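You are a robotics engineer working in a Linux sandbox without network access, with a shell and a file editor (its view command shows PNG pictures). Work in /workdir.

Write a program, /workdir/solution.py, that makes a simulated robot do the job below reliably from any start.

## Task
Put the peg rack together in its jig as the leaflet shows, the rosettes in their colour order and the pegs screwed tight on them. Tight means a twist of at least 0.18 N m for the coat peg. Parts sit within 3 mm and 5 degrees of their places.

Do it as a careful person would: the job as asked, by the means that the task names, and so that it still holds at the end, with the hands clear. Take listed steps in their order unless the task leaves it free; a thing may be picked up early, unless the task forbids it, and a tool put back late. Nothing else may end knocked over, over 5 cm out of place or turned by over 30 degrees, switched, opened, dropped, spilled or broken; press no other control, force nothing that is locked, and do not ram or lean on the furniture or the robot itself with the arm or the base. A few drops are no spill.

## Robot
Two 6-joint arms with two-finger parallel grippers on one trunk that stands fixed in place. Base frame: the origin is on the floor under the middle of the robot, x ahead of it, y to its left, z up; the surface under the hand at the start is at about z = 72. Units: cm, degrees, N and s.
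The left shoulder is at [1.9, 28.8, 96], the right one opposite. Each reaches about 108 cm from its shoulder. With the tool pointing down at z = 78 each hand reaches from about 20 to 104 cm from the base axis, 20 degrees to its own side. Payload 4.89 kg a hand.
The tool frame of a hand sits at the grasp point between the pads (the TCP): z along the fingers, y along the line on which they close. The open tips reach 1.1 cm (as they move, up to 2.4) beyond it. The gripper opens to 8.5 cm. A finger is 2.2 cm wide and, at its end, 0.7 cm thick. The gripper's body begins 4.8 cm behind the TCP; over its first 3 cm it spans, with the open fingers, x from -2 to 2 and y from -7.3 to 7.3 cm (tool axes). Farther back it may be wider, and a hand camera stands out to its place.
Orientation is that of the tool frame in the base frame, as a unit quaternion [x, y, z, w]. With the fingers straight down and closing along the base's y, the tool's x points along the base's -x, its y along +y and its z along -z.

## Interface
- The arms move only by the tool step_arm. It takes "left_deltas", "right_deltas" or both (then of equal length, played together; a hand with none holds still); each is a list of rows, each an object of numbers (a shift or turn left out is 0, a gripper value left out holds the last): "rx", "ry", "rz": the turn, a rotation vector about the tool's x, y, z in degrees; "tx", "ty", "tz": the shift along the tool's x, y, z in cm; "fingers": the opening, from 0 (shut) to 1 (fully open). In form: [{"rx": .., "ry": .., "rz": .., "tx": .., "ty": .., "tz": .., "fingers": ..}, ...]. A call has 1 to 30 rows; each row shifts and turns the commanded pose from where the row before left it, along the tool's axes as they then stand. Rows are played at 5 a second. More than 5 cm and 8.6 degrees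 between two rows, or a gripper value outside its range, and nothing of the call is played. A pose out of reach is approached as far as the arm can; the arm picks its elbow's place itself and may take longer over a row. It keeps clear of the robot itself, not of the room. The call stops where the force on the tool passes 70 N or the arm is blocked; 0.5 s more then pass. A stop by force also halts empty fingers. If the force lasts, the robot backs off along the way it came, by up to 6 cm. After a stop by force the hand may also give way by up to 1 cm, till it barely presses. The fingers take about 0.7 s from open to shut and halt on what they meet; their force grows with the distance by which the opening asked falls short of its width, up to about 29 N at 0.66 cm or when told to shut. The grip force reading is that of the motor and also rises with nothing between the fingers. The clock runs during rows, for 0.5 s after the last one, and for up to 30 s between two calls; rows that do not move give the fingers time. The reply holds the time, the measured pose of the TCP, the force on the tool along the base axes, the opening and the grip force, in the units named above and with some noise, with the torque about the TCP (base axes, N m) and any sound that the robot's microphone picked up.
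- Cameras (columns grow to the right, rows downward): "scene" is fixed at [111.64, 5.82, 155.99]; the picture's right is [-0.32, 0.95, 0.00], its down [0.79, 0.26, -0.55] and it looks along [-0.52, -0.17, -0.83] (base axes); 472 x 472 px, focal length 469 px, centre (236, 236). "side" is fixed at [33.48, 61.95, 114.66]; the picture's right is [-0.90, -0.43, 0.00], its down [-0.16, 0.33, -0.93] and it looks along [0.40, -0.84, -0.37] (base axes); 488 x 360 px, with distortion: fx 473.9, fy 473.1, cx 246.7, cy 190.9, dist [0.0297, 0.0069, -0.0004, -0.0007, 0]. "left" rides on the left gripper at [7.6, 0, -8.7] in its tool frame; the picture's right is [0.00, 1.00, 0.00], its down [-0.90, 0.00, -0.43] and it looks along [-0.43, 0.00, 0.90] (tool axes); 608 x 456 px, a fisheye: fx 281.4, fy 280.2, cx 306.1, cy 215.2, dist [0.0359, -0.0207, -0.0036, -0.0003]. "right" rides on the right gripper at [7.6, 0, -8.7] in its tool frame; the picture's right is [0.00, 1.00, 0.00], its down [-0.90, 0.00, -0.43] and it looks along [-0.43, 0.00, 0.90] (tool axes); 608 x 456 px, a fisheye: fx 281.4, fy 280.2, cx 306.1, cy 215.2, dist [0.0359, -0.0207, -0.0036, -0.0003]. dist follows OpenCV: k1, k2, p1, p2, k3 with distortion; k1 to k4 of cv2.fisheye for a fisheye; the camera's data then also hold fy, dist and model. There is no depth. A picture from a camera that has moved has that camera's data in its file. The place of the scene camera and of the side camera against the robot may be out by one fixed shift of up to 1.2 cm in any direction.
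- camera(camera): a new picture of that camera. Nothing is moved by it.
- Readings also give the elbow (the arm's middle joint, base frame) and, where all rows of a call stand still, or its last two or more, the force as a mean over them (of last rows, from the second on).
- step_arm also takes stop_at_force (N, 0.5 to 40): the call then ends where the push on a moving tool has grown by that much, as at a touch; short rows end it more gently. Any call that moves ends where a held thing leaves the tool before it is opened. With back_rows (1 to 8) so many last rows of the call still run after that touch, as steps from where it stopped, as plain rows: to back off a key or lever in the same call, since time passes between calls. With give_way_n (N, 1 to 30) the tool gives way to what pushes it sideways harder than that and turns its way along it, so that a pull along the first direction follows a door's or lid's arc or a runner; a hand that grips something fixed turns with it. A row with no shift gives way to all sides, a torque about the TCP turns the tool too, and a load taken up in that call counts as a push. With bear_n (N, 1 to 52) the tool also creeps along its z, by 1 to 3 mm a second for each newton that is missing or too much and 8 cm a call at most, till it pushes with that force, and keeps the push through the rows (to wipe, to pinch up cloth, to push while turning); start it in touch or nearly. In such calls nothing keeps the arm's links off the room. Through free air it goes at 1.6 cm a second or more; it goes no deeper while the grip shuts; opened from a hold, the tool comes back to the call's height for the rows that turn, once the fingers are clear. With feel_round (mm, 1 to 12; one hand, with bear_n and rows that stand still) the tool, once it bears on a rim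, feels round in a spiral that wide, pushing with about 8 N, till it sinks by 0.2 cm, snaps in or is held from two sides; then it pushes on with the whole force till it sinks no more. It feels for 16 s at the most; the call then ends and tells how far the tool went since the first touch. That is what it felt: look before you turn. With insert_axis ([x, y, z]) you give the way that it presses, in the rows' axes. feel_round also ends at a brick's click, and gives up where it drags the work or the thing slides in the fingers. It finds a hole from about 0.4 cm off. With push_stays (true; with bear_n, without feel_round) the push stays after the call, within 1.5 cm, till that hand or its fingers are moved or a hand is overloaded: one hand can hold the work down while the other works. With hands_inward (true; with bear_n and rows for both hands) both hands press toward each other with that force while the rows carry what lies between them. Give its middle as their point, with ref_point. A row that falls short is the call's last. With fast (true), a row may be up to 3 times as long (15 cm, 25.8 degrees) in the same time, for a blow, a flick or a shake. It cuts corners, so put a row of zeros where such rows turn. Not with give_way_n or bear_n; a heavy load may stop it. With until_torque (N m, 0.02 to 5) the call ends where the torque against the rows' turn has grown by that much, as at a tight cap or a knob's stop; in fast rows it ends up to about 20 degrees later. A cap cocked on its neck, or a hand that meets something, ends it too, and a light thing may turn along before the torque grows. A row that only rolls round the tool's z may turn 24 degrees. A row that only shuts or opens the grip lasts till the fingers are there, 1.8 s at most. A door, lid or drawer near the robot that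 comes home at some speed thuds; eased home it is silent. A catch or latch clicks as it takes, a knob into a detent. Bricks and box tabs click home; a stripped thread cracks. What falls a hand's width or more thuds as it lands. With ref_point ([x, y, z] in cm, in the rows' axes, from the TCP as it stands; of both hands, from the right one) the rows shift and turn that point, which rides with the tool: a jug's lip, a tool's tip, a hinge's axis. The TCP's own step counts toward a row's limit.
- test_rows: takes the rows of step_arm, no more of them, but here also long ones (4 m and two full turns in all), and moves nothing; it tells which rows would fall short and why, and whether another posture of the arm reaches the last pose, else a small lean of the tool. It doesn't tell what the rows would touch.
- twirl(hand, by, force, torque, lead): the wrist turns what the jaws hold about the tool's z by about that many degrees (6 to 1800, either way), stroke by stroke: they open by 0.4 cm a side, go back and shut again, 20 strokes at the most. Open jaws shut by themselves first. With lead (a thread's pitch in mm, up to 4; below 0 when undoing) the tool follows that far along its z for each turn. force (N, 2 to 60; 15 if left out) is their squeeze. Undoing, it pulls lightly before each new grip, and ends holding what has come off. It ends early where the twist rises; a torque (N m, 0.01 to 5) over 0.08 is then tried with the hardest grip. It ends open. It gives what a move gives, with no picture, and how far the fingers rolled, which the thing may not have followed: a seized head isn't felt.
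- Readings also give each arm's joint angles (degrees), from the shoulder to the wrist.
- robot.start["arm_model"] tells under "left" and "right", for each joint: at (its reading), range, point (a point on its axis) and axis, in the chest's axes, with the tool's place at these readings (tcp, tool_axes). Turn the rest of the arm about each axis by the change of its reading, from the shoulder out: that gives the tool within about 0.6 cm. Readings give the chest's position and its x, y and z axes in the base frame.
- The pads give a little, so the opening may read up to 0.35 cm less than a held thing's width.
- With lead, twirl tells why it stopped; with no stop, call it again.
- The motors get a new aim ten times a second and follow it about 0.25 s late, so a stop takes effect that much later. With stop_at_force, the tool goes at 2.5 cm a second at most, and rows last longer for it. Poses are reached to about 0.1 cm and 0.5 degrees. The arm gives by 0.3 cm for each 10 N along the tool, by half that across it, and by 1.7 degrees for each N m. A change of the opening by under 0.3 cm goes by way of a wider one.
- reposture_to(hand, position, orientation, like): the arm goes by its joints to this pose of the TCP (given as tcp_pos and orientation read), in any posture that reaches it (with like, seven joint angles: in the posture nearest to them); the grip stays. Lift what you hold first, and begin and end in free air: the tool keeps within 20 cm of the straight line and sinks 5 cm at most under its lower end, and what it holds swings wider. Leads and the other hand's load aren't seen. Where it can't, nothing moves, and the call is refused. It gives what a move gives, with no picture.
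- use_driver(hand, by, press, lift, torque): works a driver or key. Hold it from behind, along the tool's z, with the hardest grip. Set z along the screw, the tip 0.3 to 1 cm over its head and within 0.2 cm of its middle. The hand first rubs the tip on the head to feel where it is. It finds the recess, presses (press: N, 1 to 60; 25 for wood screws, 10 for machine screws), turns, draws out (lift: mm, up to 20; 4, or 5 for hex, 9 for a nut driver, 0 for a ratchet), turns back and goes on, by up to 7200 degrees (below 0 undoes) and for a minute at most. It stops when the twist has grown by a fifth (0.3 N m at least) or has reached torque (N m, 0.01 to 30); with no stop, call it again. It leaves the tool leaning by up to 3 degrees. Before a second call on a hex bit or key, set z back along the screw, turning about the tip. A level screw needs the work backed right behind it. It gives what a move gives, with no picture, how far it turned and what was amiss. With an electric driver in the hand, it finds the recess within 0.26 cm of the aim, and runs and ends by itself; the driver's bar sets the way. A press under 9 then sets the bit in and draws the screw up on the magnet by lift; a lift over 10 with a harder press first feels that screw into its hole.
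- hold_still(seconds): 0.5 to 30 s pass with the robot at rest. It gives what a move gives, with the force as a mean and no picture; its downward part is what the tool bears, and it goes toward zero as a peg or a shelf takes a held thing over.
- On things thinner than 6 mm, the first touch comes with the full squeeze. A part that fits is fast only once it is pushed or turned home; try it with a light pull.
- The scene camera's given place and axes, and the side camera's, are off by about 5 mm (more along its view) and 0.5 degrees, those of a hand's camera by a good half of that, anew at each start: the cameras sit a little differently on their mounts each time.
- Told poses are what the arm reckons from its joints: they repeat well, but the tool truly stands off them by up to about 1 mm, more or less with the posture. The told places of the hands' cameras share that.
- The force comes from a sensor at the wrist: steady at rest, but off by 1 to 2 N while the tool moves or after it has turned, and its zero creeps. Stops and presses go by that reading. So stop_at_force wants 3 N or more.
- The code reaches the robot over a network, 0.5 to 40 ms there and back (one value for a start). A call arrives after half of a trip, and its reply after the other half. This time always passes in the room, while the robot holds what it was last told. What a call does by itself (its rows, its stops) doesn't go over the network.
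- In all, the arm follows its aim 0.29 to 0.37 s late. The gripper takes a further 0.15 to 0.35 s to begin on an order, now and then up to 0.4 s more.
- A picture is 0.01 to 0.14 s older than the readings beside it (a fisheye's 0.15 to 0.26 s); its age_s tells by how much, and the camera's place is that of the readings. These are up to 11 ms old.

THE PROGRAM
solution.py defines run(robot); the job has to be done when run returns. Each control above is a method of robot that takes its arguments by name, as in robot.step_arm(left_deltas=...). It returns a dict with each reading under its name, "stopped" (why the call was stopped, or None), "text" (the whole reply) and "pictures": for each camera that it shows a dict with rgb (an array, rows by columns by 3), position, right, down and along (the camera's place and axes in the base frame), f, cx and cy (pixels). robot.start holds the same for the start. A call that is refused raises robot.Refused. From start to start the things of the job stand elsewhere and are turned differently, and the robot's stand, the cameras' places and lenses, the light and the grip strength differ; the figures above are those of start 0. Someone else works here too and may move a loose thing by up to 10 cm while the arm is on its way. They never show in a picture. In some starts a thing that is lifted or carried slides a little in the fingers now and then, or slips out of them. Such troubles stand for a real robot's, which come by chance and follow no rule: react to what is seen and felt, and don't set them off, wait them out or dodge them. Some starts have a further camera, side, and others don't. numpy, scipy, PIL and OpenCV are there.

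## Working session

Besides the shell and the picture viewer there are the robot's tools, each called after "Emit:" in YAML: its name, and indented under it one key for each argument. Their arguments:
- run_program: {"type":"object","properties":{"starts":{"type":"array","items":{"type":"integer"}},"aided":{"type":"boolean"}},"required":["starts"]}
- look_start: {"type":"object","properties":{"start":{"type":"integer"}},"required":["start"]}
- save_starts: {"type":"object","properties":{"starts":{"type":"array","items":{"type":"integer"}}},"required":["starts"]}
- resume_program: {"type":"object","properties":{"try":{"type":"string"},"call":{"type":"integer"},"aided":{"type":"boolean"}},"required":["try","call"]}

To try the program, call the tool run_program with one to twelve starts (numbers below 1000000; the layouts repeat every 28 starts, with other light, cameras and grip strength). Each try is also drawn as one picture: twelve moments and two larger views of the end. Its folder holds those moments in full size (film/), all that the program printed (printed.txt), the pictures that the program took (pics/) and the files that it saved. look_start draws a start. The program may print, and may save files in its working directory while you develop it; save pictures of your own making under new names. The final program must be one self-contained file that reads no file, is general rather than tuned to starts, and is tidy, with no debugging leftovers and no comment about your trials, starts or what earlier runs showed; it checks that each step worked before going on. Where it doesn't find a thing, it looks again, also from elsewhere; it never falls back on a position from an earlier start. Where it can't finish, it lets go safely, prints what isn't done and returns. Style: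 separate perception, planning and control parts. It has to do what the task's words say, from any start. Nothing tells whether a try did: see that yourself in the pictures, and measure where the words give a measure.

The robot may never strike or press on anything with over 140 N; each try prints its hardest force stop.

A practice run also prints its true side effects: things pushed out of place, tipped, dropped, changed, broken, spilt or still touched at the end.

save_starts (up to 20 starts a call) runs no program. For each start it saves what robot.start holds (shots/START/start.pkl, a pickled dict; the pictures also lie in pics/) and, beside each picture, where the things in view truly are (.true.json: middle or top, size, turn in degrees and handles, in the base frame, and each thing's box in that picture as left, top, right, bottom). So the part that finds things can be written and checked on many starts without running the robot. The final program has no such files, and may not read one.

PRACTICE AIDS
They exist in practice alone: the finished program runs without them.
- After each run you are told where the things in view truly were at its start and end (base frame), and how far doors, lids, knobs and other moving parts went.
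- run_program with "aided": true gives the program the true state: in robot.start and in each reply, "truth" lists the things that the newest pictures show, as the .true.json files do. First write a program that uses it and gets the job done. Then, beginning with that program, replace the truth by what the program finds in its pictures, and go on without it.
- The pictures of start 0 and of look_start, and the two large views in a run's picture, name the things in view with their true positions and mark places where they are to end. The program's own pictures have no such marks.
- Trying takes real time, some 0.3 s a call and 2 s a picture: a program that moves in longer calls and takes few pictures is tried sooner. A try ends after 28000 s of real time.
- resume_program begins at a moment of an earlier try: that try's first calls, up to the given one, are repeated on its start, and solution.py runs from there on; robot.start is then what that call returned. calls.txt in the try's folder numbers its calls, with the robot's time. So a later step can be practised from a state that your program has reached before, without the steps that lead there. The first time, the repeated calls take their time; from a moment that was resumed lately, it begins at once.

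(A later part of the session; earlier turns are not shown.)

```bash
cd /workdir && cat src/c_find.py
```

```text
def fit_outline(shape, colour, pose, views, solids, spread, frame=None):
    """Moves the shape onto its edges; returns its pose and how well the pictures support it.

    `spread` holds the likely shifts and turns along the axes of `frame`, which by default are
    the base's axes through the shape's middle. The support is None where too little is in view.
    """
    frame = shift(*shape.middle(pose)) if frame is None else frame
    freedoms = np.diag(spread)[np.nonzero(spread)]
    for steps in (freedoms, freedoms / 3):
        motions = [frame @ nudge(step / 100) @ inverse(frame) for step in steps]
        probes = []
        for view in views:
            points, tangents = outline(shape, pose, view.pose[:3, 3])
            seen = view.shows(points, solids)
            if seen.sum() >= 25:
                probes.append(probe(view, points[seen], tangents[seen], colour, motions))
        if not probes:
            return pose, None
        slopes, support = map(np.vstack, zip(*probes))
        amounts, found = best_match(100 * slopes, support, 1.0)
        pose = frame @ nudge(amounts @ steps) @ inverse(frame) @ pose
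    return pose, float(found.sum() / (len(found) + 10 * len(probes)))


# ======================================================================================
# Perception: the jig, the parts and the leaflet
# ======================================================================================

# The least support at which a thing counts as found.
CLEARLY_SEEN = {ROSETTE: 0.38, PEG: 0.26, BRACKET: 0.29, SHELF: 0.24, LEAFLET: 0.16}


@dataclass(eq=False)
class Part:
    shape: Shape
    colour: str
    pose: np.ndarray = None  # None while its place is unknown
    fitted: bool = False
    last_seen: np.ndarray = None

    def __str__(self):
        return f"{self.colour} rosette" if self.shape is ROSETTE else self.shape.name

    @property
    def middle(self):
        return self.shape.middle(self.pose)

    def lose(self):
        self.last_seen, self.pose, self.fitted = self.middle, None, False


@lru_cache
def jig_heights():
    """A map of the jig's heights round the rack, in steps of a millimetre."""
    heights = np.full((800, 800), TABLE_Z)
    for solid in JIG:
        x, y = (np.abs(np.arange(800) / 10 - 40 - solid.pose[i, 3]) < solid.half[i] for i in (0, 1))
        heights[np.ix_(x, y)] = np.maximum(heights[np.ix_(x, y)], solid.pose[2, 3] + solid.half[2])
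    return heights


@dataclass
class Bench:
    """What is known about the things on the table."""
    rack: np.ndarray
    parts: list = field(default_factory=list)

    def things(self, but=()):
        """The solids of all the parts whose places are known."""
        return [solid for part in self.parts if part.pose is not None and part not in but
                for solid in moved(part.shape.solids, part.pose)]

    def solids(self, but=()):
        return moved(JIG + PINS, self.rack) + self.things(but)

    def loose(self):
        return [part for part in self.parts if not part.fitted and part.shape is not LEAFLET]

    def ground(self, points):
        """The height of the table, jig or back under each point."""
        flat = apply(inverse(self.rack), points)[..., :2]
        index = np.clip(np.rint((flat + 40) * 10).astype(int), 0, 799)
        return jig_heights()[index[..., 0], index[..., 1]] + self.rack[2, 3]

    def wood_tone(self, view):
        """How the jig's plate looks where it is well lit, or None if too little of it shows."""
        spots = apply(self.rack, lattice(np.arange(-14.5, 11), np.arange(-31, 32), [PLATE_Z]))
        spots = spots[view.shows(spots, self.solids())]
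        if len(spots) < 30:
            return None
        tones = sample(view.tones, view.project(spots))
        return np.median(tones[tones[:, 0] >= np.median(tones[:, 0])], 0)


def find_jig(views):
    """The rack's rough pose: a bright plate with the dark back on it, on a dark table."""
    def covered(rectangle, cells, margin=0.0):
        low, high = np.reshape(rectangle, (2, 2)).T
        return ((cells[..., :2] > low - margin) & (cells[..., :2] < high + margin)).all(-1)

    cells = lattice(np.arange(-18.25, 10, 0.5), np.arange(-36.25, 36.5, 0.5), [0])[:, :, 0]
    pattern = np.float32(covered(PLATE, cells) & ~covered(BACK, cells))
    area = lattice(np.arange(-60, 60, 0.5), np.arange(-80, 80, 0.5), [PLATE_Z / 2])[:, :, 0]
    matches = []
    for yaw in range(-60, 61, 3):
        frame = shift(70, 0, TABLE_GUESS - TABLE_Z) @ turn(Z, yaw)
        points = apply(frame, area)
        seen = np.array([view.shows(points) for view in views])
        light = np.array([sample(view.rgb[..., 0] - view.rgb[..., 2] / 2, view.project(points))
                          for view in views])
        plan = np.float32(np.sqrt(np.abs((light * seen).sum(0) / (seen.sum(0) + 0.01))))
        _, score, _, (column, row) = cv2.minMaxLoc(
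            cv2.matchTemplate(plan, pattern, cv2.TM_CCOEFF_NORMED))
        matches.append((score, frame @ shift(*(area[row, column] - cells[0, 0])[:2])))
    score, rack = max(matches, key=lambda match: match[0])
    note("jig", score, rack[:3, 3], turn_vector(rack))
    return rack if score > 0.45 else None


def fit_jig(views, bench, camera_spread, rack_spread):
    """Fits the edges of the back and the plate in one camera's views, which it corrects.

    Returns the correction of the camera on its mount, the rack's pose, and the edges' support.
    """
    mount, solids = shift(), bench.solids()
    faces = [[bench.rack, BACK, 0.0, "dark"], [bench.rack, PLATE, PLATE_Z, "wood"]]
    play = (0.08, 0.08, 0, 0, 0, 0.15)  # of the back in the jig
    for scale in (1.0, 0.4, 0.25):
        spread = scale * np.array([camera_spread, rack_spread, play])
        steps = np.diag(spread.ravel())[spread.ravel() > 0].reshape(-1, 3, 6)
        probes = []
        for view, (loose, (pose, rectangle, z, colour)) in itertools.product(views, enumerate(faces)):
            points, tangents = rim(rectangle, z, 0.8)
            points, tangents = apply(pose, points), tangents @ pose[:3, :3].T
            seen = view.shows(points, solids) & (np.linalg.norm(points - view.pose[:3, 3], axis=1) < 45)
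            if seen.any():
                motions = [view.pose @ inverse(view.pose @ nudge(camera)) @ pose
                           @ nudge(rack + loose * slack) @ inverse(pose)
                           for camera, rack, slack in steps / 100]
                slopes, support = probe(view, points[seen], tangents[seen], colour, motions)
                glare = np.tile(0.3 * np.eye(2)[loose], (len(slopes), 1))  # bright sides look wider
                probes.append((np.hstack([100 * slopes, glare]), support))
        if not probes:
            return mount, bench.rack, 0.0
        amounts, found = best_match(*map(np.vstack, zip(*probes)), 1.0)
        camera, rack, slack = np.tensordot(amounts[:-2], steps, 1)
        mount = mount @ nudge(camera)
        for view in views:
            view.pose = view.pose @ nudge(camera)
        for loose, face in enumerate(faces):
            face[0] = face[0] @ nudge(rack + loose * slack)
    return mount, faces[0][0], float(found.mean())


CELL = 0.5
ROOM = lattice(np.arange(-23, 31, CELL), np.arange(-56, 52, CELL), np.arange(TABLE_Z + 0.3, 8, CELL))


def coloured_cells(colour, views, bench, area):
    """Per cell of the room over the table, how well the views agree that it has this colour."""
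    within = area.gap(apply(bench.rack, ROOM)) < 0
    points = apply(bench.rack, ROOM[within])
    like = np.array([sample(view.likeness(colour), view.project(points)) for view in views])
    likely = np.flatnonzero(like.sum(0) > 1.2)
    solids = bench.solids()
    seen = np.array([view.shows(points[likely], solids) for view in views])
    hits = (seen * like[:, likely]).sum(0)
    cells = np.zeros(within.shape, np.float32)
    cells.flat[np.flatnonzero(within)[likely]] = (ramp(hits, 1.0, 1.6) * hits
                                                  / (3 * seen.sum(0) - 2 * hits + 0.3))
    return cells


def likely_poses(shape, cells, bench):
    """Resting poses in which the shape fills coloured cells and little else, the best first."""
    def filling(points):
        index = np.rint((apply(inverse(bench.rack), points) - ROOM[0, 0, 0]) / CELL).astype(int)
        return cells[tuple(np.moveaxis(np.clip(index, 0, np.array(cells.shape) - 1), -1, 0))].mean(1)

    spots = apply(bench.rack, ROOM[:, :, 0][cv2.dilate(cells.max(2), None) > 0.4]) * (1, 1, 0)
    centres, radii = np.array(shape.core)[:, :3], np.array(shape.core)[:, 3]
    guesses = []
    for rank, posture in enumerate(shape.attitudes if len(spots) else ()):
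        pose = attitude(bench.rack) @ posture @ shift(*-centres.mean(0))
        inner = apply(pose, centres)
        outer = np.concatenate([inner + (radii[:, None] + 1.0) * way for way in (X, Y, -X, -Y)])
        outer = outer[np.min([s.moved(pose).gap(outer) for s in shape.solids], 0) > 0.6][::2]
        rest = spots + Z * (bench.ground(spots[:, None] + inner) + radii - inner[:, 2]).max(1)[:, None]
        rest = np.vstack([rest, rest + Z])  # on the jig itself, or on top of another part
        merit = filling(rest[:, None] + inner) - 0.7 * filling(rest[:, None] + outer)
        merit[:len(spots)] += 0.2 if tilt_of(posture) < 1 else 0.08
        guesses += [(merit[i], rank, shift(*rest[i]) @ pose) for i in np.flatnonzero(merit > 0.25)]
    kept = []
    for _, rank, pose in sorted(guesses, key=lambda guess: -guess[0])[:3000]:
        near = [r for r, p in kept if np.linalg.norm(shape.middle(p) - shape.middle(pose)) < 2.5]
        if len(near) < 3 and rank not in near and len(kept) < 30:
            kept.append((rank, pose))
    return [pose for _, pose in kept]


def upright(pose):
    return shift(*pose[:3, 3]) @ turn(swing(pose[:3, 2], Z)) @ attitude(pose)


def fit_resting(part, pose, views, bench, spread):
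    """Fits a part that no hand holds. The long shelf shows its turns about all but its length well."""
    spread = np.multiply(spread, (1, 1, 1, 0.15, 1, 0.15) if part.shape is SHELF else 1)
    frame = shift(*part.shape.middle(pose)) @ attitude(bench.rack)
    return fit_outline(part.shape, part.colour, pose, views, bench.solids(but=[part]), spread, frame)


def refit(part, pose, views, bench, doubt=0.35):
    """Fits a resting part near this pose. One that rests level can only slide on what bears it."""
    if np.abs(pose[2, :3]).max() < 1 - 1e-8:
        spread = (doubt, doubt, 0.1, 3, 3, 8)
    elif part.shape is SHELF and abs((inverse(bench.rack) @ pose)[0, 3] - SHELF_GROOVE_X) < 0.15:
        spread = (0.02, doubt, 0, 0, 0, 0)
    else:
        spread = (doubt, doubt, 0, 0, 0, 0 if part.shape.round else 3)
    return fit_resting(part, pose, views, bench, spread)


def is_gone(part, view, bench):
    """Whether the view plainly shows the part's last place, and no such part in it."""
    if np.linalg.norm(view.pose[:3, 3] - part.middle) > 36:
        return False
    points, _ = outline(part.shape, part.pose, view.pose[:3, 3])
    if view.shows(points, bench.solids(but=[part])).mean() < 0.6:
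        return False
    support = refit(part, part.pose, [view], bench, 0.15)[1]
    note("gone?", part, support, apply(inverse(bench.rack), part.middle), quiet=support is None or support > 0.22)
    return support is not None and support < 0.13


def levelled(shape, pose, bench):
    """The pose close to this one in which the shape stands or lies flat on the ground, or None."""
    ups = [pose[:3, 2]] + [pose[:3, 1], -pose[:3, 1]] * (shape is BRACKET)
    righting = turn(swing(max(ups, key=lambda up: up[2]), Z))
    middle = shift(*shape.middle(pose))
    level = middle @ righting @ inverse(middle) @ pose
    balls = apply(level, np.array(shape.core)[:, :3])
    lift = (bench.ground(balls) + np.array(shape.core)[:, 3] - balls[:, 2]).max()
    return shift(z=lift) @ level if angle_of(righting) < 15 and abs(lift) < 0.5 else None


def settle(part, guess, views, bench):
    """Fits a part freely near a guess; where it may as well rest level, it is taken to."""
    views = sorted(views, key=lambda view: distance(view.pose, guess))[:6]
    pose, support = fit_resting(part, guess, views, bench, (0.35, 0.35, 0.3, 7, 7, 7))
    if support is None:
        return pose, 0.0
    if part.shape is ROSETTE and tilt_of(pose) > 90:
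        pose = pose @ shift(z=ROSETTE.height) @ turn(X, 180)
    level = levelled(part.shape, pose, bench)
    if level is not None:
        level, as_level = refit(part, level, views, bench, 0.25)
        if (as_level or 0) > 0.88 * support:
            return level, max(as_level, support) + 0.02
    return pose, support


def fit_held(part, tool, views, bench):
    """The pose of a part between the pads, where it can slide and swing, and its support."""
    best, pads = (part.pose, 0.0), tool @ shift(z=1.2)
    for slide, swings in ((0.08, 0.8), (0.4, 5), (0.9, 18)):
        spread = (slide, 0.04, slide, 0.5, swings / (3 if part.shape is SHELF else 1), 0.4)
        pose, support = fit_outline(part.shape, part.colour, part.pose, views,
                                    bench.solids(but=[part]), spread, pads)
        note("held", part, support, six(inverse(pads) @ pose @ inverse(part.pose) @ pads), quiet=(support or 0) <= 1.08 * best[1])
        if (support or 0) > 1.08 * best[1]:
            best = (pose, support)
    return best


def find_parts(missing, views, bench, area):
    """Gives the missing parts, all of one kind, the poses at which the views show such parts."""
    kind = missing[0]
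    guesses = likely_poses(kind.shape, coloured_cells(kind.colour, views, bench, area), bench)
    fits = [settle(kind, guess, views, bench) for guess in guesses]
    waiting = list(missing)
    for pose, support in sorted(fits, key=lambda fit: -fit[1]):
        core = apply(pose, np.array(kind.shape.core)[:, :3])
        free = min(solid.gap(core).min() for solid in moved(JIG, bench.rack) + bench.things()) > 0
        note("find", kind, support, apply(inverse(bench.rack), kind.shape.middle(pose)), tilt_of(pose), quiet=not free or support < 0.22)
        if waiting and free and support > CLEARLY_SEEN[kind.shape]:
            waiting.pop().pose = pose


def find_shelf(shelf, views, bench):
    """Gives the shelf its pose, if the views show it in its groove or else somewhere near that."""
    fits = [refit(shelf, bench.rack @ shift(SHELF_GROOVE_X, y, PLATE_Z), views, bench)
            for y in (0, -1, 1)]
    if shelf.last_seen is not None or max(support or 0 for _, support in fits) < CLEARLY_SEEN[SHELF]:
        cells = coloured_cells(shelf.colour, views, bench, box(-2, 24, -32, 32, -5, 10).moved(bench.rack))
        fits += [settle(shelf, guess, views, bench) for guess in likely_poses(SHELF, cells, bench)]
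    pose, support = max(fits, key=lambda fit: fit[1] or 0)
    note("find shelf", support, six(inverse(bench.rack) @ pose))
    if (support or 0) > CLEARLY_SEEN[SHELF]:
        shelf.pose = pose


def find_leaflet(views, bench):
    """The pose of the white sheet that leans behind the jig, or None."""
    def border(margin):
        across = np.linspace(SHEET[2] + 2, SHEET[3] - 2, 9)
        return ([(0, y, margin) for y in across]
                + [(0, y, z) for y in (SHEET[2] + margin, SHEET[3] - margin) for z in range(2, 20, 3)])

    places = apply(bench.rack, lattice(range(12, 30), range(-22, 26), [TABLE_Z + SHEET_FOOT]))
    places = places.reshape(-1, 3)
    solids = [s for part in bench.parts if part.shape is SHELF and part.pose is not None
              for s in moved(SHELF.solids, part.pose)]
    guesses = []
    for yaw in range(-20, 21, 5):
        pose = attitude(bench.rack) @ turn(Z, yaw) @ turn(Y, SHEET_LEAN)
        points = places[:, None, None] + apply(pose, [border(1.0), border(-1.0)])
        seen = np.array([view.shows(points, solids) for view in views])
        white = np.array([sample(view.likeness("paper"), view.project(points)) for view in views])
        inside, outside = ((seen * white).sum((0, 3)) / (seen.sum((0, 3)) + 5)).T
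        best = np.argmax(inside - outside)
        guesses.append(((inside - outside)[best], shift(*places[best]) @ pose))
    pose = max(guesses, key=lambda guess: guess[0])[1]
    pose, support = fit_outline(LEAFLET, "paper", pose, views, bench.solids(), (0.7, 0.7, 0, 0, 0, 3))
    note("leaflet", support, six(inverse(bench.rack) @ pose))
    return pose if (support or 0) > CLEARLY_SEEN[LEAFLET] else None


HUES = {"red": 8, "yellow": 75, "green": 138, "blue": -125}


def read_colour_order(view, leaflet):
    """The rosettes' colours in the leaflet's second step, from left to right, or None."""
    shifts = lattice([0], np.arange(-1, 1.01, 0.1), np.arange(-1, 1.01, 0.1)).reshape(-1, 1, 1, 3)
    spot = lattice([0], (-0.2, 0, 0.2), (-0.1, 0.1)).reshape(-1, 3)
    points = apply(leaflet, shifts + SHEET_ROSETTES[:, None] + spot)
    paper = sample(view.tones, view.project(apply(leaflet, SHEET_ROSETTES - 3.5 * Z))).mean(0)
    _, red, yellow = (sample(view.tones, view.project(points)).mean(2) - paper).T
    tint = red + 1j * (yellow + 1.05 * red)
    match = {colour: np.abs(tint) * ramp(np.abs(wrapped(np.angle(tint, deg=True) - hue)), 35, 15)
             for colour, hue in HUES.items()}
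    ranked = sorted((np.min([match[colour][i] for i, colour in enumerate(order)], 0).max(), order)
                    for order in itertools.permutations(HUES))
    (second, _), (first, order) = ranked[-2:]
    note("order", float(first), float(second), order)
    return order if first > max(0.1, 1.5 * second) else None
```

```bash
cd /workdir && cat src/d_plan.py src/e_control.py
```

```text
# ======================================================================================
# Planning: what the arms reach, which grip to use, and which way to go
# ======================================================================================

SIDES = {"left": 1, "right": -1}
HOVER = 5.5  # how far over a part the hand stops to look at it


class Chain:
    """The joints of one arm."""

    def __init__(self, model, chest):
        self.real = np.linalg.norm(model["axis"], axis=1) > 0.5
        self.points = apply(chest, np.array(model["point"])[self.real])
        self.axes = unit(np.array(model["axis"])[self.real] @ chest[:3, :3].T)
        self.rest = np.array(model["at"])[self.real]
        self.low, self.high = np.array(model["range"])[self.real].T
        self.tool = chest @ pose_of(model["tcp"], model["tool_axes"])
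        self.roll_sign = np.sign(self.axes[-1] @ self.tool[:3, 2])

    def forward(self, angles):
        """The tool's pose, and a point on each joint's axis with that axis."""
        pose, points, axes = shift(), [], []
        for point, axis, angle in zip(self.points, self.axes, angles - self.rest):
            points.append(apply(pose, point))
            axes.append(pose[:3, :3] @ axis)
            pose = pose @ shift(*point) @ turn(axis, angle) @ shift(*-point)
        return pose @ self.tool, np.array(points), np.array(axes)

    def solve(self, goal):
        """The joint angles for a pose of the tool, in the starting posture, or None."""
        angles = self.rest.copy()
        for _ in range(16):
            pose, points, axes = self.forward(angles)
            across = pose[:3, :2]
            error = np.r_[goal[:3, 3] - pose[:3, 3], swing(pose[:3, 2], goal[:3, 2]) @ across]
            if np.abs(error).max() < 0.05:
                roll = turn_vector(inverse(pose) @ goal)[2]
                angles[-1] = wrapped(angles[-1] + self.roll_sign * roll)
                return angles
            rates = np.hstack([np.radians(np.cross(axes, pose[:3, 3] - points)), axes @ across])[:-1]
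            step = np.linalg.solve(rates @ rates.T + 1e-4 * np.eye(5), rates @ error)
            angles[:-1] += step * min(1, 20 / np.abs(step).max())
        return None

    def strain(self, angles):
        """Zero for an easy posture, more near the joints' limits, and infinite at them."""
        if angles is None:
            return np.inf
        elbow, wrist = angles[2], angles[4]
        spare = min(np.min(angles - self.low), np.min(self.high - angles), elbow - 8,
                    abs(wrist) - 15, 165 - abs(wrist))
        return np.inf if spare < 8 else max(0.0, 25 - spare) / 8


def between(start, end, stride, roll=0.0):
    """Poses along the straight line to `end`, a row apart; `roll` says which way round to turn."""
    rest = turn_vector(inverse(start) @ end @ turn(Z, -roll))
    turning = np.hypot(np.hypot(*rest[:2]), rest[2] + roll)
    count = int(np.ceil(max(distance(start, end) / stride, turning / 8.2) - 1e-6))
    return [shift(*(end - start)[:3, 3] * share) @ start @ turn(rest, share) @ turn(Z, roll * share)
            for share in np.arange(1, count + 1) / max(count, 1)]


def backed_off(tool, by):
    """The tool drawn back upward in the plane of its pads."""
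    return shift(*by * unit(Z - tool[2, 1] * tool[:3, 1])) @ tool


@lru_cache
def hand_skin(opening):
    """Points on the fingers, both as they are and closed on a part, and on the rest of the hand."""
    solids = hand_solids(max(opening - FINGER_ROOM, 0))[:2] + hand_solids(opening)
    return (np.concatenate([solid.skin(0.6) for solid in solids[:4]]),
            np.concatenate([solid.skin(1.4) for solid in solids[4:]]))


def clearance(points, solids, enough=3.0):
    """The least gap between the points and the solids, counted up to `enough`."""
    least = enough
    for solid in solids:
        near = np.abs(points - solid.pose[:3, 3]) < np.abs(solid.pose[:3, :3]) @ solid.half + enough
        least = solid.gap(points[near.all(1)]).min(initial=least)
    return least


def cheapest(options, surcharge):
    """The best of the (cost, option) pairs; the surcharge is only worked out where it matters."""
    best = (np.inf, None)
    for cost, option in sorted(options, key=lambda pair: pair[0]):
        if cost >= best[0]:
            break
        best = min(best, (cost + surcharge(option), option), key=lambda pair: pair[0])
    return best


def grip_at(point, spin, lean, depth):
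    """The tool's pose with this point between the pads, `depth` beyond the TCP."""
    return shift(*point) @ turn(Z, spin) @ turn(Y, lean) @ DOWN @ shift(z=-depth)


def edge_grips():
    """Ways to hold a fallen bracket, across its whole width or across its tab."""
    found = []
    for face, roll, lean, reach in itertools.product((0, 180), (0, 180), range(30, 136, 15), (0.15, 0.35, 0.8)):
        out, up = HALF_FINGER * np.cos(np.radians(lean)), HALF_FINGER * np.sin(np.radians(lean))
        for width, z in ((4.8, TAB - 0.25 + up), (2.6, TAB - 0.25 - up - max(out, 0))):
            grip = grip_at((0, abs(out) - reach, z), 90, lean, tip_reach(width))
            found.append((3 - reach, width, turn(Z, face) @ grip @ turn(Z, roll)))
    return found


def grips(shape, pose):
    """Ways to hold a part at this pose: their cost, their width, and the tool's pose on the part."""
    if shape is BRACKET:
        by_faces = [(abs(lean) / 30, 2 * PLY, grip_at((0.8, 0, 5.2), spin, lean, 1.2))
                    for spin in (0, 180) for lean in range(-90, 91, 15)]
        return by_faces + edge_grips() * (tilt_of(pose) > 25)
    if shape is SHELF:
        return [(abs(y) / 3, 2 * PLY, grip_at((0, y, 6.6), spin, lean, 1.0))
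                for y in (0, 2.6, -2.6, 4, -4, 6, -6) for spin in (90, -90) for lean in range(-48, 49, 12)]
    up = pose[2, :3]
    level = np.degrees(np.arctan2(up[1], up[0]))  # the spin at which the fingers close level
    standing = tilt_of(pose) < 8
    spins = range(0, 360, 15) if standing else (level, level + 180)
    leans = (0, 20, -20, 35, -35) if standing else range(-80, 81, 10)
    if shape is ROSETTE:
        width, height, depths = 3.6, 0.4, (1.55, 2.05, 2.5)
    else:
        width, height, depths = HEAD, 4.65, (1.0,) if standing else (1.0, 1.3, 1.55, 1.8)
    return [(depth - depths[0] + standing * abs(lean) / 30, width, grip_at((0, 0, height), spin, lean, depth))
            for spin, lean, depth in itertools.product(spins, leans, depths)]


@dataclass
class Transfer:
    """One hand takes a part and brings it to a goal."""
    hand: str
    part: Part
    grip: np.ndarray  # the tool's pose in the part's frame
    width: float
    goal: np.ndarray
    final: bool  # whether the goal is the part's place, or a spot to take it up from anew


SET_DOWN_SPOTS = ([(1.5, y * side, 0) for y in (3, 9.5, 14.5) for side in (1, -1)]
                  + [(-8.5, y, PLATE_Z) for y in (0, 5, -5, 10, -10)]
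                  + [(x, y, PLATE_Z) for x in (-8, 4) for y in (23.5, -24, -30)])
LAY_DOWN_SPOTS = ((-11.5, -18), (-11.5, 18), (-11.5, -22.5), (-11.5, 22))
LYING = {PEG: [(1.24, 83)], BRACKET: [(PLY, 90), (PLY, -90)]}  # the middle's height, and the tilt


class Planner:
    def __init__(self, chains, bench):
        self.chains, self.bench = chains, bench
        self.known = {}

    def gaps(self, tool, opening, part):
        """How near the fingers come to the jig, and how near the hand comes to anything otherwise."""
        fingers, rest = (apply(tool, points) for points in hand_skin(round(opening, 1)))
        jig = moved(JIG, self.bench.rack)
        things = moved(PINS, self.bench.rack) + self.bench.things(but=[part])
        return clearance(fingers, jig), min(clearance(fingers, things), clearance(rest, things + jig) - 0.2)

    def possible(self, hand, tool, opening, part):
        """Whether the tool can take this pose at all, with nothing to spare."""
        return min(self.gaps(tool, opening, part)) > -0.15 and self.chains[hand].solve(tool) is not None

    def risk(self, hand, tool, opening, part=None):
        """The cost of a pose of the tool by reach and by nearness to things; infinite if barred."""
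        over_jig, gap = self.gaps(tool, opening, part)
        if gap < 0.1 or over_jig < 0.04:
            return np.inf
        chain = self.chains[hand]
        angles = chain.solve(tool)
        strain = max(chain.strain(angles), chain.strain(chain.solve(shift(z=HOVER) @ tool)))
        if strain == np.inf or clearance(chain.forward(angles)[1][3:], self.bench.solids(), 9) < 9:
            return np.inf
        body = apply(inverse(self.bench.rack) @ tool, hand_skin(round(opening, 1))[1])
        off_jig = body[np.abs(body[:, 1]) > PLATE[3] + 8, 2]  # where unknown things may stand
        return (strain + 2 * max(0.0, 1.5 - gap) ** 2
                + 0.5 * max(0.0, TABLE_Z + 7 - off_jig.min(initial=np.inf)))

    def _best(self, part, pose, goals, final):
        """The cheapest transfer of a part from this pose to one of the (cost, goal) pairs."""
        shape, home = part.shape, attitude(self.bench.rack) @ DOWN
        spins = [turn(Z, spin) for spin in (range(0, 360, 30) if shape.round else (0,))]
        goals = [(cost + distance(pose, goal) / 30, goal @ spin) for cost, goal in goals for spin in spins]

        def effort(tools, side):
            lean = np.degrees(np.arccos(np.clip(-tools[..., 2, 2], -1, 1)))
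            return ((lean / 40) ** 2 + (1 - tools[..., :3, 0] @ home[:3, 0]) / 3
                    - side * (tools[..., 1, 3] - self.bench.rack[1, 3]) / 100)

        def risk(transfer, at):
            key = (transfer.hand, part, (np.round(at @ transfer.grip, 2) + 0.0).tobytes())
                self.known[key] = self.risk(transfer.hand, at @ transfer.grip, transfer.width + FINGER_ROOM, part)

        def surcharge(transfer):
            cost = risk(transfer, pose)
            return cost if cost == np.inf else cost + risk(transfer, shift(z=shape.drop) @ transfer.goal)

        options = []
        for (cost, width, grip), (hand, side) in itertools.product(grips(shape, pose), SIDES.items()):
            taking = pose @ grip
            if not goals or tilt_of(taking) < 110 or (final and shape.round and tilt_of(grip) < 179):
                continue
            facing = turn(Z, shape.round * np.degrees(np.arctan2(grip[0, 1], grip[1, 1])))
            ends = np.array([goal for _, goal in goals]) @ facing
            totals = cost + effort(taking, side) + effort(ends @ grip, side) + [c for c, _ in goals]
            options += [(total, Transfer(hand, part, grip, width, end, final)) for total, end in zip(totals, ends)]
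        return cheapest(options, surcharge)

    def transfer(self, parts, place):
        """The next transfer that brings one of the parts toward a place, or None.

        Where no grip serves for the whole way, the part is first stood on a free spot; one that
        lies too awkwardly even for that is first laid down elsewhere.
        """
        self.known = {}
        goals = {part: [(0, place)] for part in parts}
        choices = [self._best(part, part.pose, goals[part], True) for part in parts]
        for lying, acceptable in ((False, 5), (True, 14)):
            if min(cost for cost, _ in choices) <= acceptable:
                break
            for part in parts:
                onward = [(3 + self._best(part, spot, goals[part], not lying)[0], spot)
                          for spot in self.free_spots(part, lying)]
                goals[part] = [(cost, spot) for cost, spot in onward if cost < np.inf]
                choices.append(self._best(part, part.pose, goals[part], False))
        self.cost = min(cost for cost, _ in choices)  # DEV
        return min(choices, key=lambda choice: choice[0])[1]

    def free_spots(self, part, lying=False):
        """Poses in which a part can be stood, or laid down, for the time being."""
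        rack, shape = self.bench.rack, part.shape
        if lying:
            spots = [shift(x, y, PLATE_Z + height) @ turn(Z, yaw) @ turn(X, tilt) @ shift(z=-shape.height / 2)
                     for x, y in LAY_DOWN_SPOTS for yaw in range(0, 360, 90)
                     for height, tilt in LYING.get(shape, ())]
        elif shape is SHELF:
            return [rack @ shift(SHELF_GROOVE_X, 0, PLATE_Z)]
        elif shape is BRACKET:
            spots = [shift(BRACKET_GROOVE_X, y, PLATE_Z) @ turn(Z, yaw) for y in (0, 9, -9) for yaw in (90, -90)]
        else:
            spots = [shift(*spot) for spot in SET_DOWN_SPOTS]
        things = moved(PINS, rack) + self.bench.things(but=[part])
        return [rack @ s for s in spots if clearance(apply(rack @ s, shape.skin), things) > 1.0]

    def refuge(self, hand, part, grip, width):
        """The tool's pose for standing a held part on a free spot nearby, or None."""
        def surcharge(tool):
            leaving = (hand, shift(z=part.shape.drop) @ tool, width + FINGER_ROOM, part)
            return min(self.risk(*leaving), 6) if self.possible(*leaving) else np.inf

        spins = range(0, 360, 45) if part.shape.round else (0,)
        tools = [spot @ turn(Z, spin) @ grip for spot in self.free_spots(part) for spin in spins]
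        now = part.pose @ grip
        return cheapest([(distance(now, tool) / 30 + angle_of(inverse(now) @ tool) / 90, tool)
                         for tool in tools], surcharge)[1]

    def route(self, hand, start, end, opening, load=None, stride=4.0):
        """The poses of the lowest way to `end` on which the hand and its load keep clear."""
        chain = self.chains[hand]
        points = np.concatenate(hand_skin(round(opening, 1)))
        if load:
            points = np.vstack([points, apply(inverse(start) @ load.pose, load.shape.skin)])
        solids = self.bench.solids(but=[load])
        first, last = chain.solve(start), chain.solve(end)
        if last is None:
            raise Trouble(f"the {hand} hand does not reach that far")
        roll = 0.0 if first is None else chain.roll_sign * (last[-1] - first[-1])
        for height in min(start[2, 3], end[2, 3]) + np.arange(0, 30, 1.0):
            up, over = (shift(z=max(0.0, height - pose[2, 3])) @ pose for pose in (start, end))
            if all(clearance(apply(pose, points), solids, 1.2) >= 1.2
                   for pose in between(up, over, 1.5, roll)):
                return (between(start, up, stride) + between(up, over, stride, roll)
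                        + between(over, end, stride / 2))
        raise Trouble(f"there is no clear way for the {hand} hand")

    def viewpoint(self, hand, x, y, z, yaw=0.0, pitch=0.0):
        """A pose to look from, given in the rack's frame; drawn toward the robot if need be."""
        pose = self.bench.rack @ shift(x, y, z) @ turn(Z, yaw) @ turn(Y, -pitch) @ DOWN
        homeward = unit((self.chains[hand].points[0] - pose[:3, 3]) * (1, 1, 0))
        for back in range(0, 60, 3):
            if self.risk(hand, shift(*back * homeward) @ pose, FULL_OPENING) < 1.0:
                return shift(*back * homeward) @ pose
        raise Trouble(f"the {hand} hand finds no place to look from")

    def standby(self, hand, tools, x=-11.0):
        """Where an idle hand is clear of the other hand at these poses, and faces the last one."""
        side, tools = SIDES[hand], [inverse(self.bench.rack) @ tool for tool in tools]
        taken = max(side * apply(tool, -back * Z)[1] for tool in tools for back in (0, 25))
        y = side * max(taken + 18, 0)
        facing = np.degrees(np.arctan2(tools[-1][1, 3] - y, tools[-1][0, 3] - x))
        return self.viewpoint(hand, x, y, 12, facing, 36)

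    def lookout(self, hand, tool, width, part):
        """From where the idle hand best sees a part that the other hand holds."""
        solids = self.bench.solids(but=[part]) + moved(hand_solids(width), tool)

        def merit(pose):
            eye = apply(pose, HAND_CAMERA)
            points, _ = outline(part.shape, part.pose, eye)
            hidden = np.any([solid.hides(eye, points) for solid in solids], 0).mean()
            return abs(unit(eye - tool[:3, 3]) @ tool[:3, 1]) - hidden

        x = apply(inverse(self.bench.rack), tool[:3, 3])[0]
        return max((self.standby(hand, [tool], x - back) for back in (0, 5, 12)), key=merit)


# ======================================================================================
# Control: moving the arms, gripping, seating and screwing
# ======================================================================================

STILL = [{}, {}]  # rows that let the hand come to rest before a picture
TIGHT = 0.18  # N m
TWISTS = (0.28, 0.26, 0.24, 0.22, 0.2, TIGHT)  # tried in turn, as a weak grip slips at the higher ones
SENSOR_DRIFT = 0.02  # what a short roll of the wrist may add to the twist that is read
PITCH, THREAD = 0.1, 0.4  # the thread's advance per turn, and its length
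STROKE = 320  # how far the wrist rolls in one go


class Body:
    """The robot with its newest readings."""

    def __init__(self, robot):
        self.robot, self.reply = robot, robot.start
        chest = pose_of(robot.start["chest position"], robot.start["chest axes"])
        self.arms = {hand: Arm(self, hand, Chain(robot.start["arm_model"][hand], chest))
                     for hand in SIDES}

    def play(self, rows, **options):
        """Plays each hand's rows; returns why they were stopped, or None."""
        count, stopped = max(map(len, rows.values())), None
        for first in range(0, count, 30):
            deltas = {f"{hand}_deltas": (own + [{}] * count)[first:min(first + 30, count)]
                      for hand, own in rows.items()}
            self.reply = self.robot.step_arm(**deltas, **options)
            stopped = self.reply["stopped"]
            for arm in self.arms.values():
                arm.check_load()
            if stopped:
                break
        return stopped

    def view(self, camera, picture=None):
        """A camera's view, new unless a picture is given, with the hands as its blockers."""
        view = View(picture or self.robot.camera(camera=camera)["pictures"][camera])
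        for hand, arm in self.arms.items():
            solids = moved(hand_solids(arm.width), arm.pose)
            view.blockers += solids[:-2] if hand == camera else solids
        if camera in self.arms:
            view.pose = view.pose @ self.arms[camera].mount
        return view


class Arm:
    def __init__(self, body, hand, chain):
        self.body, self.hand, self.chain = body, hand, chain
        self.mount = shift()  # how its camera sits off the told pose
        self.drift = shift()  # how the tool stands off the told pose, by the last picture
        self.wood = None  # the jig's tone in the last picture
        self.load, self.grip, self.held_width = None, None, 0.0

    def reading(self, name):
        return self.body.reply[f"{self.hand}_{name}"]

    @property
    def pose(self):
        spin = Rotation.from_quat(self.reading("orientation")).as_rotvec(degrees=True)
        return self.drift @ shift(*self.reading("tcp_pos")) @ turn(spin)

    @property
    def width(self):
        return max(0.0, self.reading("grip_width"))

    def rows(self, poses):
        steps = [inverse(a) @ b for a, b in zip([self.pose, *poses], poses)]
        return [dict(zip(("tx", "ty", "tz", "rx", "ry", "rz"), map(float, (*s[:3, 3], *turn_vector(s)))))
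                for s in steps]

    def play(self, rows, **options):
        return self.body.play({self.hand: rows}, **options)

    def glide(self, end, stride=2.0, **options):
        return self.play(self.rows(between(self.pose, end, stride)), **options)

    def feel(self, end, stride=0.25):
        """Goes toward the pose until something is touched; returns whether it was."""
        return bool(self.glide(end, stride, stop_at_force=4))

    def check_load(self):
        """Moves the held part along with the hand, and notices when it is no longer held well."""
        part = self.load
        if part is None:
            return
        part.pose = self.pose @ inverse(self.grip)
        if self.width < 0.35:
            self.load = None
            part.lose()
            raise Trouble(f"the {part} slipped out of the fingers")
        if abs(self.width - self.held_width) > 0.45:
            self.held_width = self.width
            raise Trouble(f"the {part} sits badly in the fingers")

    def set_fingers(self, opening, then=()):
        self.load = None
        return self.play([{"fingers": min(opening / FULL_OPENING, 1.0)}, *then])

    def pick(self, part, grip, width):
        """From right over a part, with open fingers, takes it and lifts it."""
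        tool = part.pose @ grip
        self.glide(backed_off(tool, 3.8 if width < 1 else 3.0))
        if self.feel(tool, 0.5) and distance(self.pose, tool) > 0.3:
            part.lose()
            raise Trouble(f"the fingers met something on their way round the {part}")
        self.set_fingers(0)
        note("gripped", part, self.width, six(inverse(tool) @ self.pose))
        if not -0.4 < self.width - width < 0.25:
            self.set_fingers(max(width + FINGER_ROOM, self.width + 1))
            part.lose()
            raise Trouble(f"the fingers did not close on the {part}")
        self.load, self.grip, self.held_width = part, grip, self.width
        if self.glide(backed_off(tool, 3.5), 1.2):
            raise Trouble(f"the {part} did not lift")

    def height_over(self, goal):
        return self.load.pose[2, 3] - goal[2, 3]

    def seat(self, goal, entry):
        """Lowers the held part the last `entry` onto a stud or into a slot; True if it went in."""
        self.glide(shift(z=entry + 0.6) @ goal @ self.grip, 1.0)
        touched = self.feel(shift(z=-1.2) @ goal @ self.grip)
        note("seat touch", touched, self.height_over(goal))
        down = [float(v) for v in -self.pose[2, :3]]
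        if touched and self.height_over(goal) > 0.2 + self.load.shape.drop:
            self.play([{}] * 5, bear_n=7, insert_axis=down)
            note("seat borne", six(inverse(goal) @ self.load.pose))
        if touched and self.height_over(goal) > 0.4 * entry:
            self.play([{}] * 3, bear_n=10, feel_round=4, insert_axis=down)
            note("seat felt", six(inverse(goal) @ self.load.pose))
        return touched and self.height_over(goal) < 0.5 * entry

    def rise(self):
        return self.rows(between(self.pose, backed_off(self.pose, HOVER), 1.5)) + STILL

    def release(self):
        """Opens the fingers and draws them up, clear of the part."""
        self.set_fingers(self.width + FINGER_ROOM, self.rise())

    def roll_rows(self, to, step=24, lead=0.0):
        """Rows that roll the tool until its wrist joint stands at this angle, counted clockwise."""
        by = float(to - self.chain.roll_sign * self.reading("joint angles")[-1])
        count = int(abs(by) // step) + 1
        return [{"rz": by / count, "tz": lead * by / count / 360}] * count

    def regrip(self, peg, roll, opening):
        """Lets go of an upright peg, rolls back, and takes its head again squarely."""
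        self.set_fingers(HEAD + 1.3, self.roll_rows(roll))
        tool = shift(*apply(peg, (0, 0, PEG.height))) @ attitude(upright(self.pose @ DOWN) @ DOWN)
        self.play(self.rows(between(self.pose, tool, 1.0)) + [{}, {"fingers": opening / FULL_OPENING}])
        note("regrip", self.width, self.reading("gripper_force"), quiet=roll < -100 and self.width > 2.7)
        if abs(self.width - HEAD) > 0.25:
            raise Trouble("the peg is no longer on its stud")

    def run_down(self, seated, strokes):
        """Turns the peg down its thread with a light grip, which slips once the peg binds."""
        for left in reversed(range(strokes)):
            self.regrip(shift(z=left * PITCH) @ seated, -STROKE / 2, HEAD - 0.4)
            self.play(self.roll_rows(STROKE / 2, lead=PITCH))

    def twist_to(self, seated, twist):
        """Turns the peg on a little with the hardest grip; returns whether that took this twist."""
        self.regrip(seated, 140, 0.0)
        reached = self.play(self.roll_rows(152, step=1.2), until_torque=twist + SENSOR_DRIFT)
        note("tighten", twist * bool(reached))
        return bool(reached)

    def screw(self, seated):
        """Screws the peg that stands on its stud tight, lets go, and returns the twist reached."""
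        for strokes in (int(THREAD / PITCH * 360 // STROKE) + 1, 2, 3):
            self.run_down(seated, strokes)
            reached = next((twist for twist in TWISTS if self.twist_to(seated, twist)), 0.0)
            if reached:
                break
        if 0 < reached < TWISTS[1]:  # a weak grip gives its most in one quick, long stroke
            self.regrip(seated, 0, 0.0)
            self.play(self.roll_rows(STROKE / 2))
        self.set_fingers(HEAD + FINGER_ROOM, self.rise())
        return reached
```

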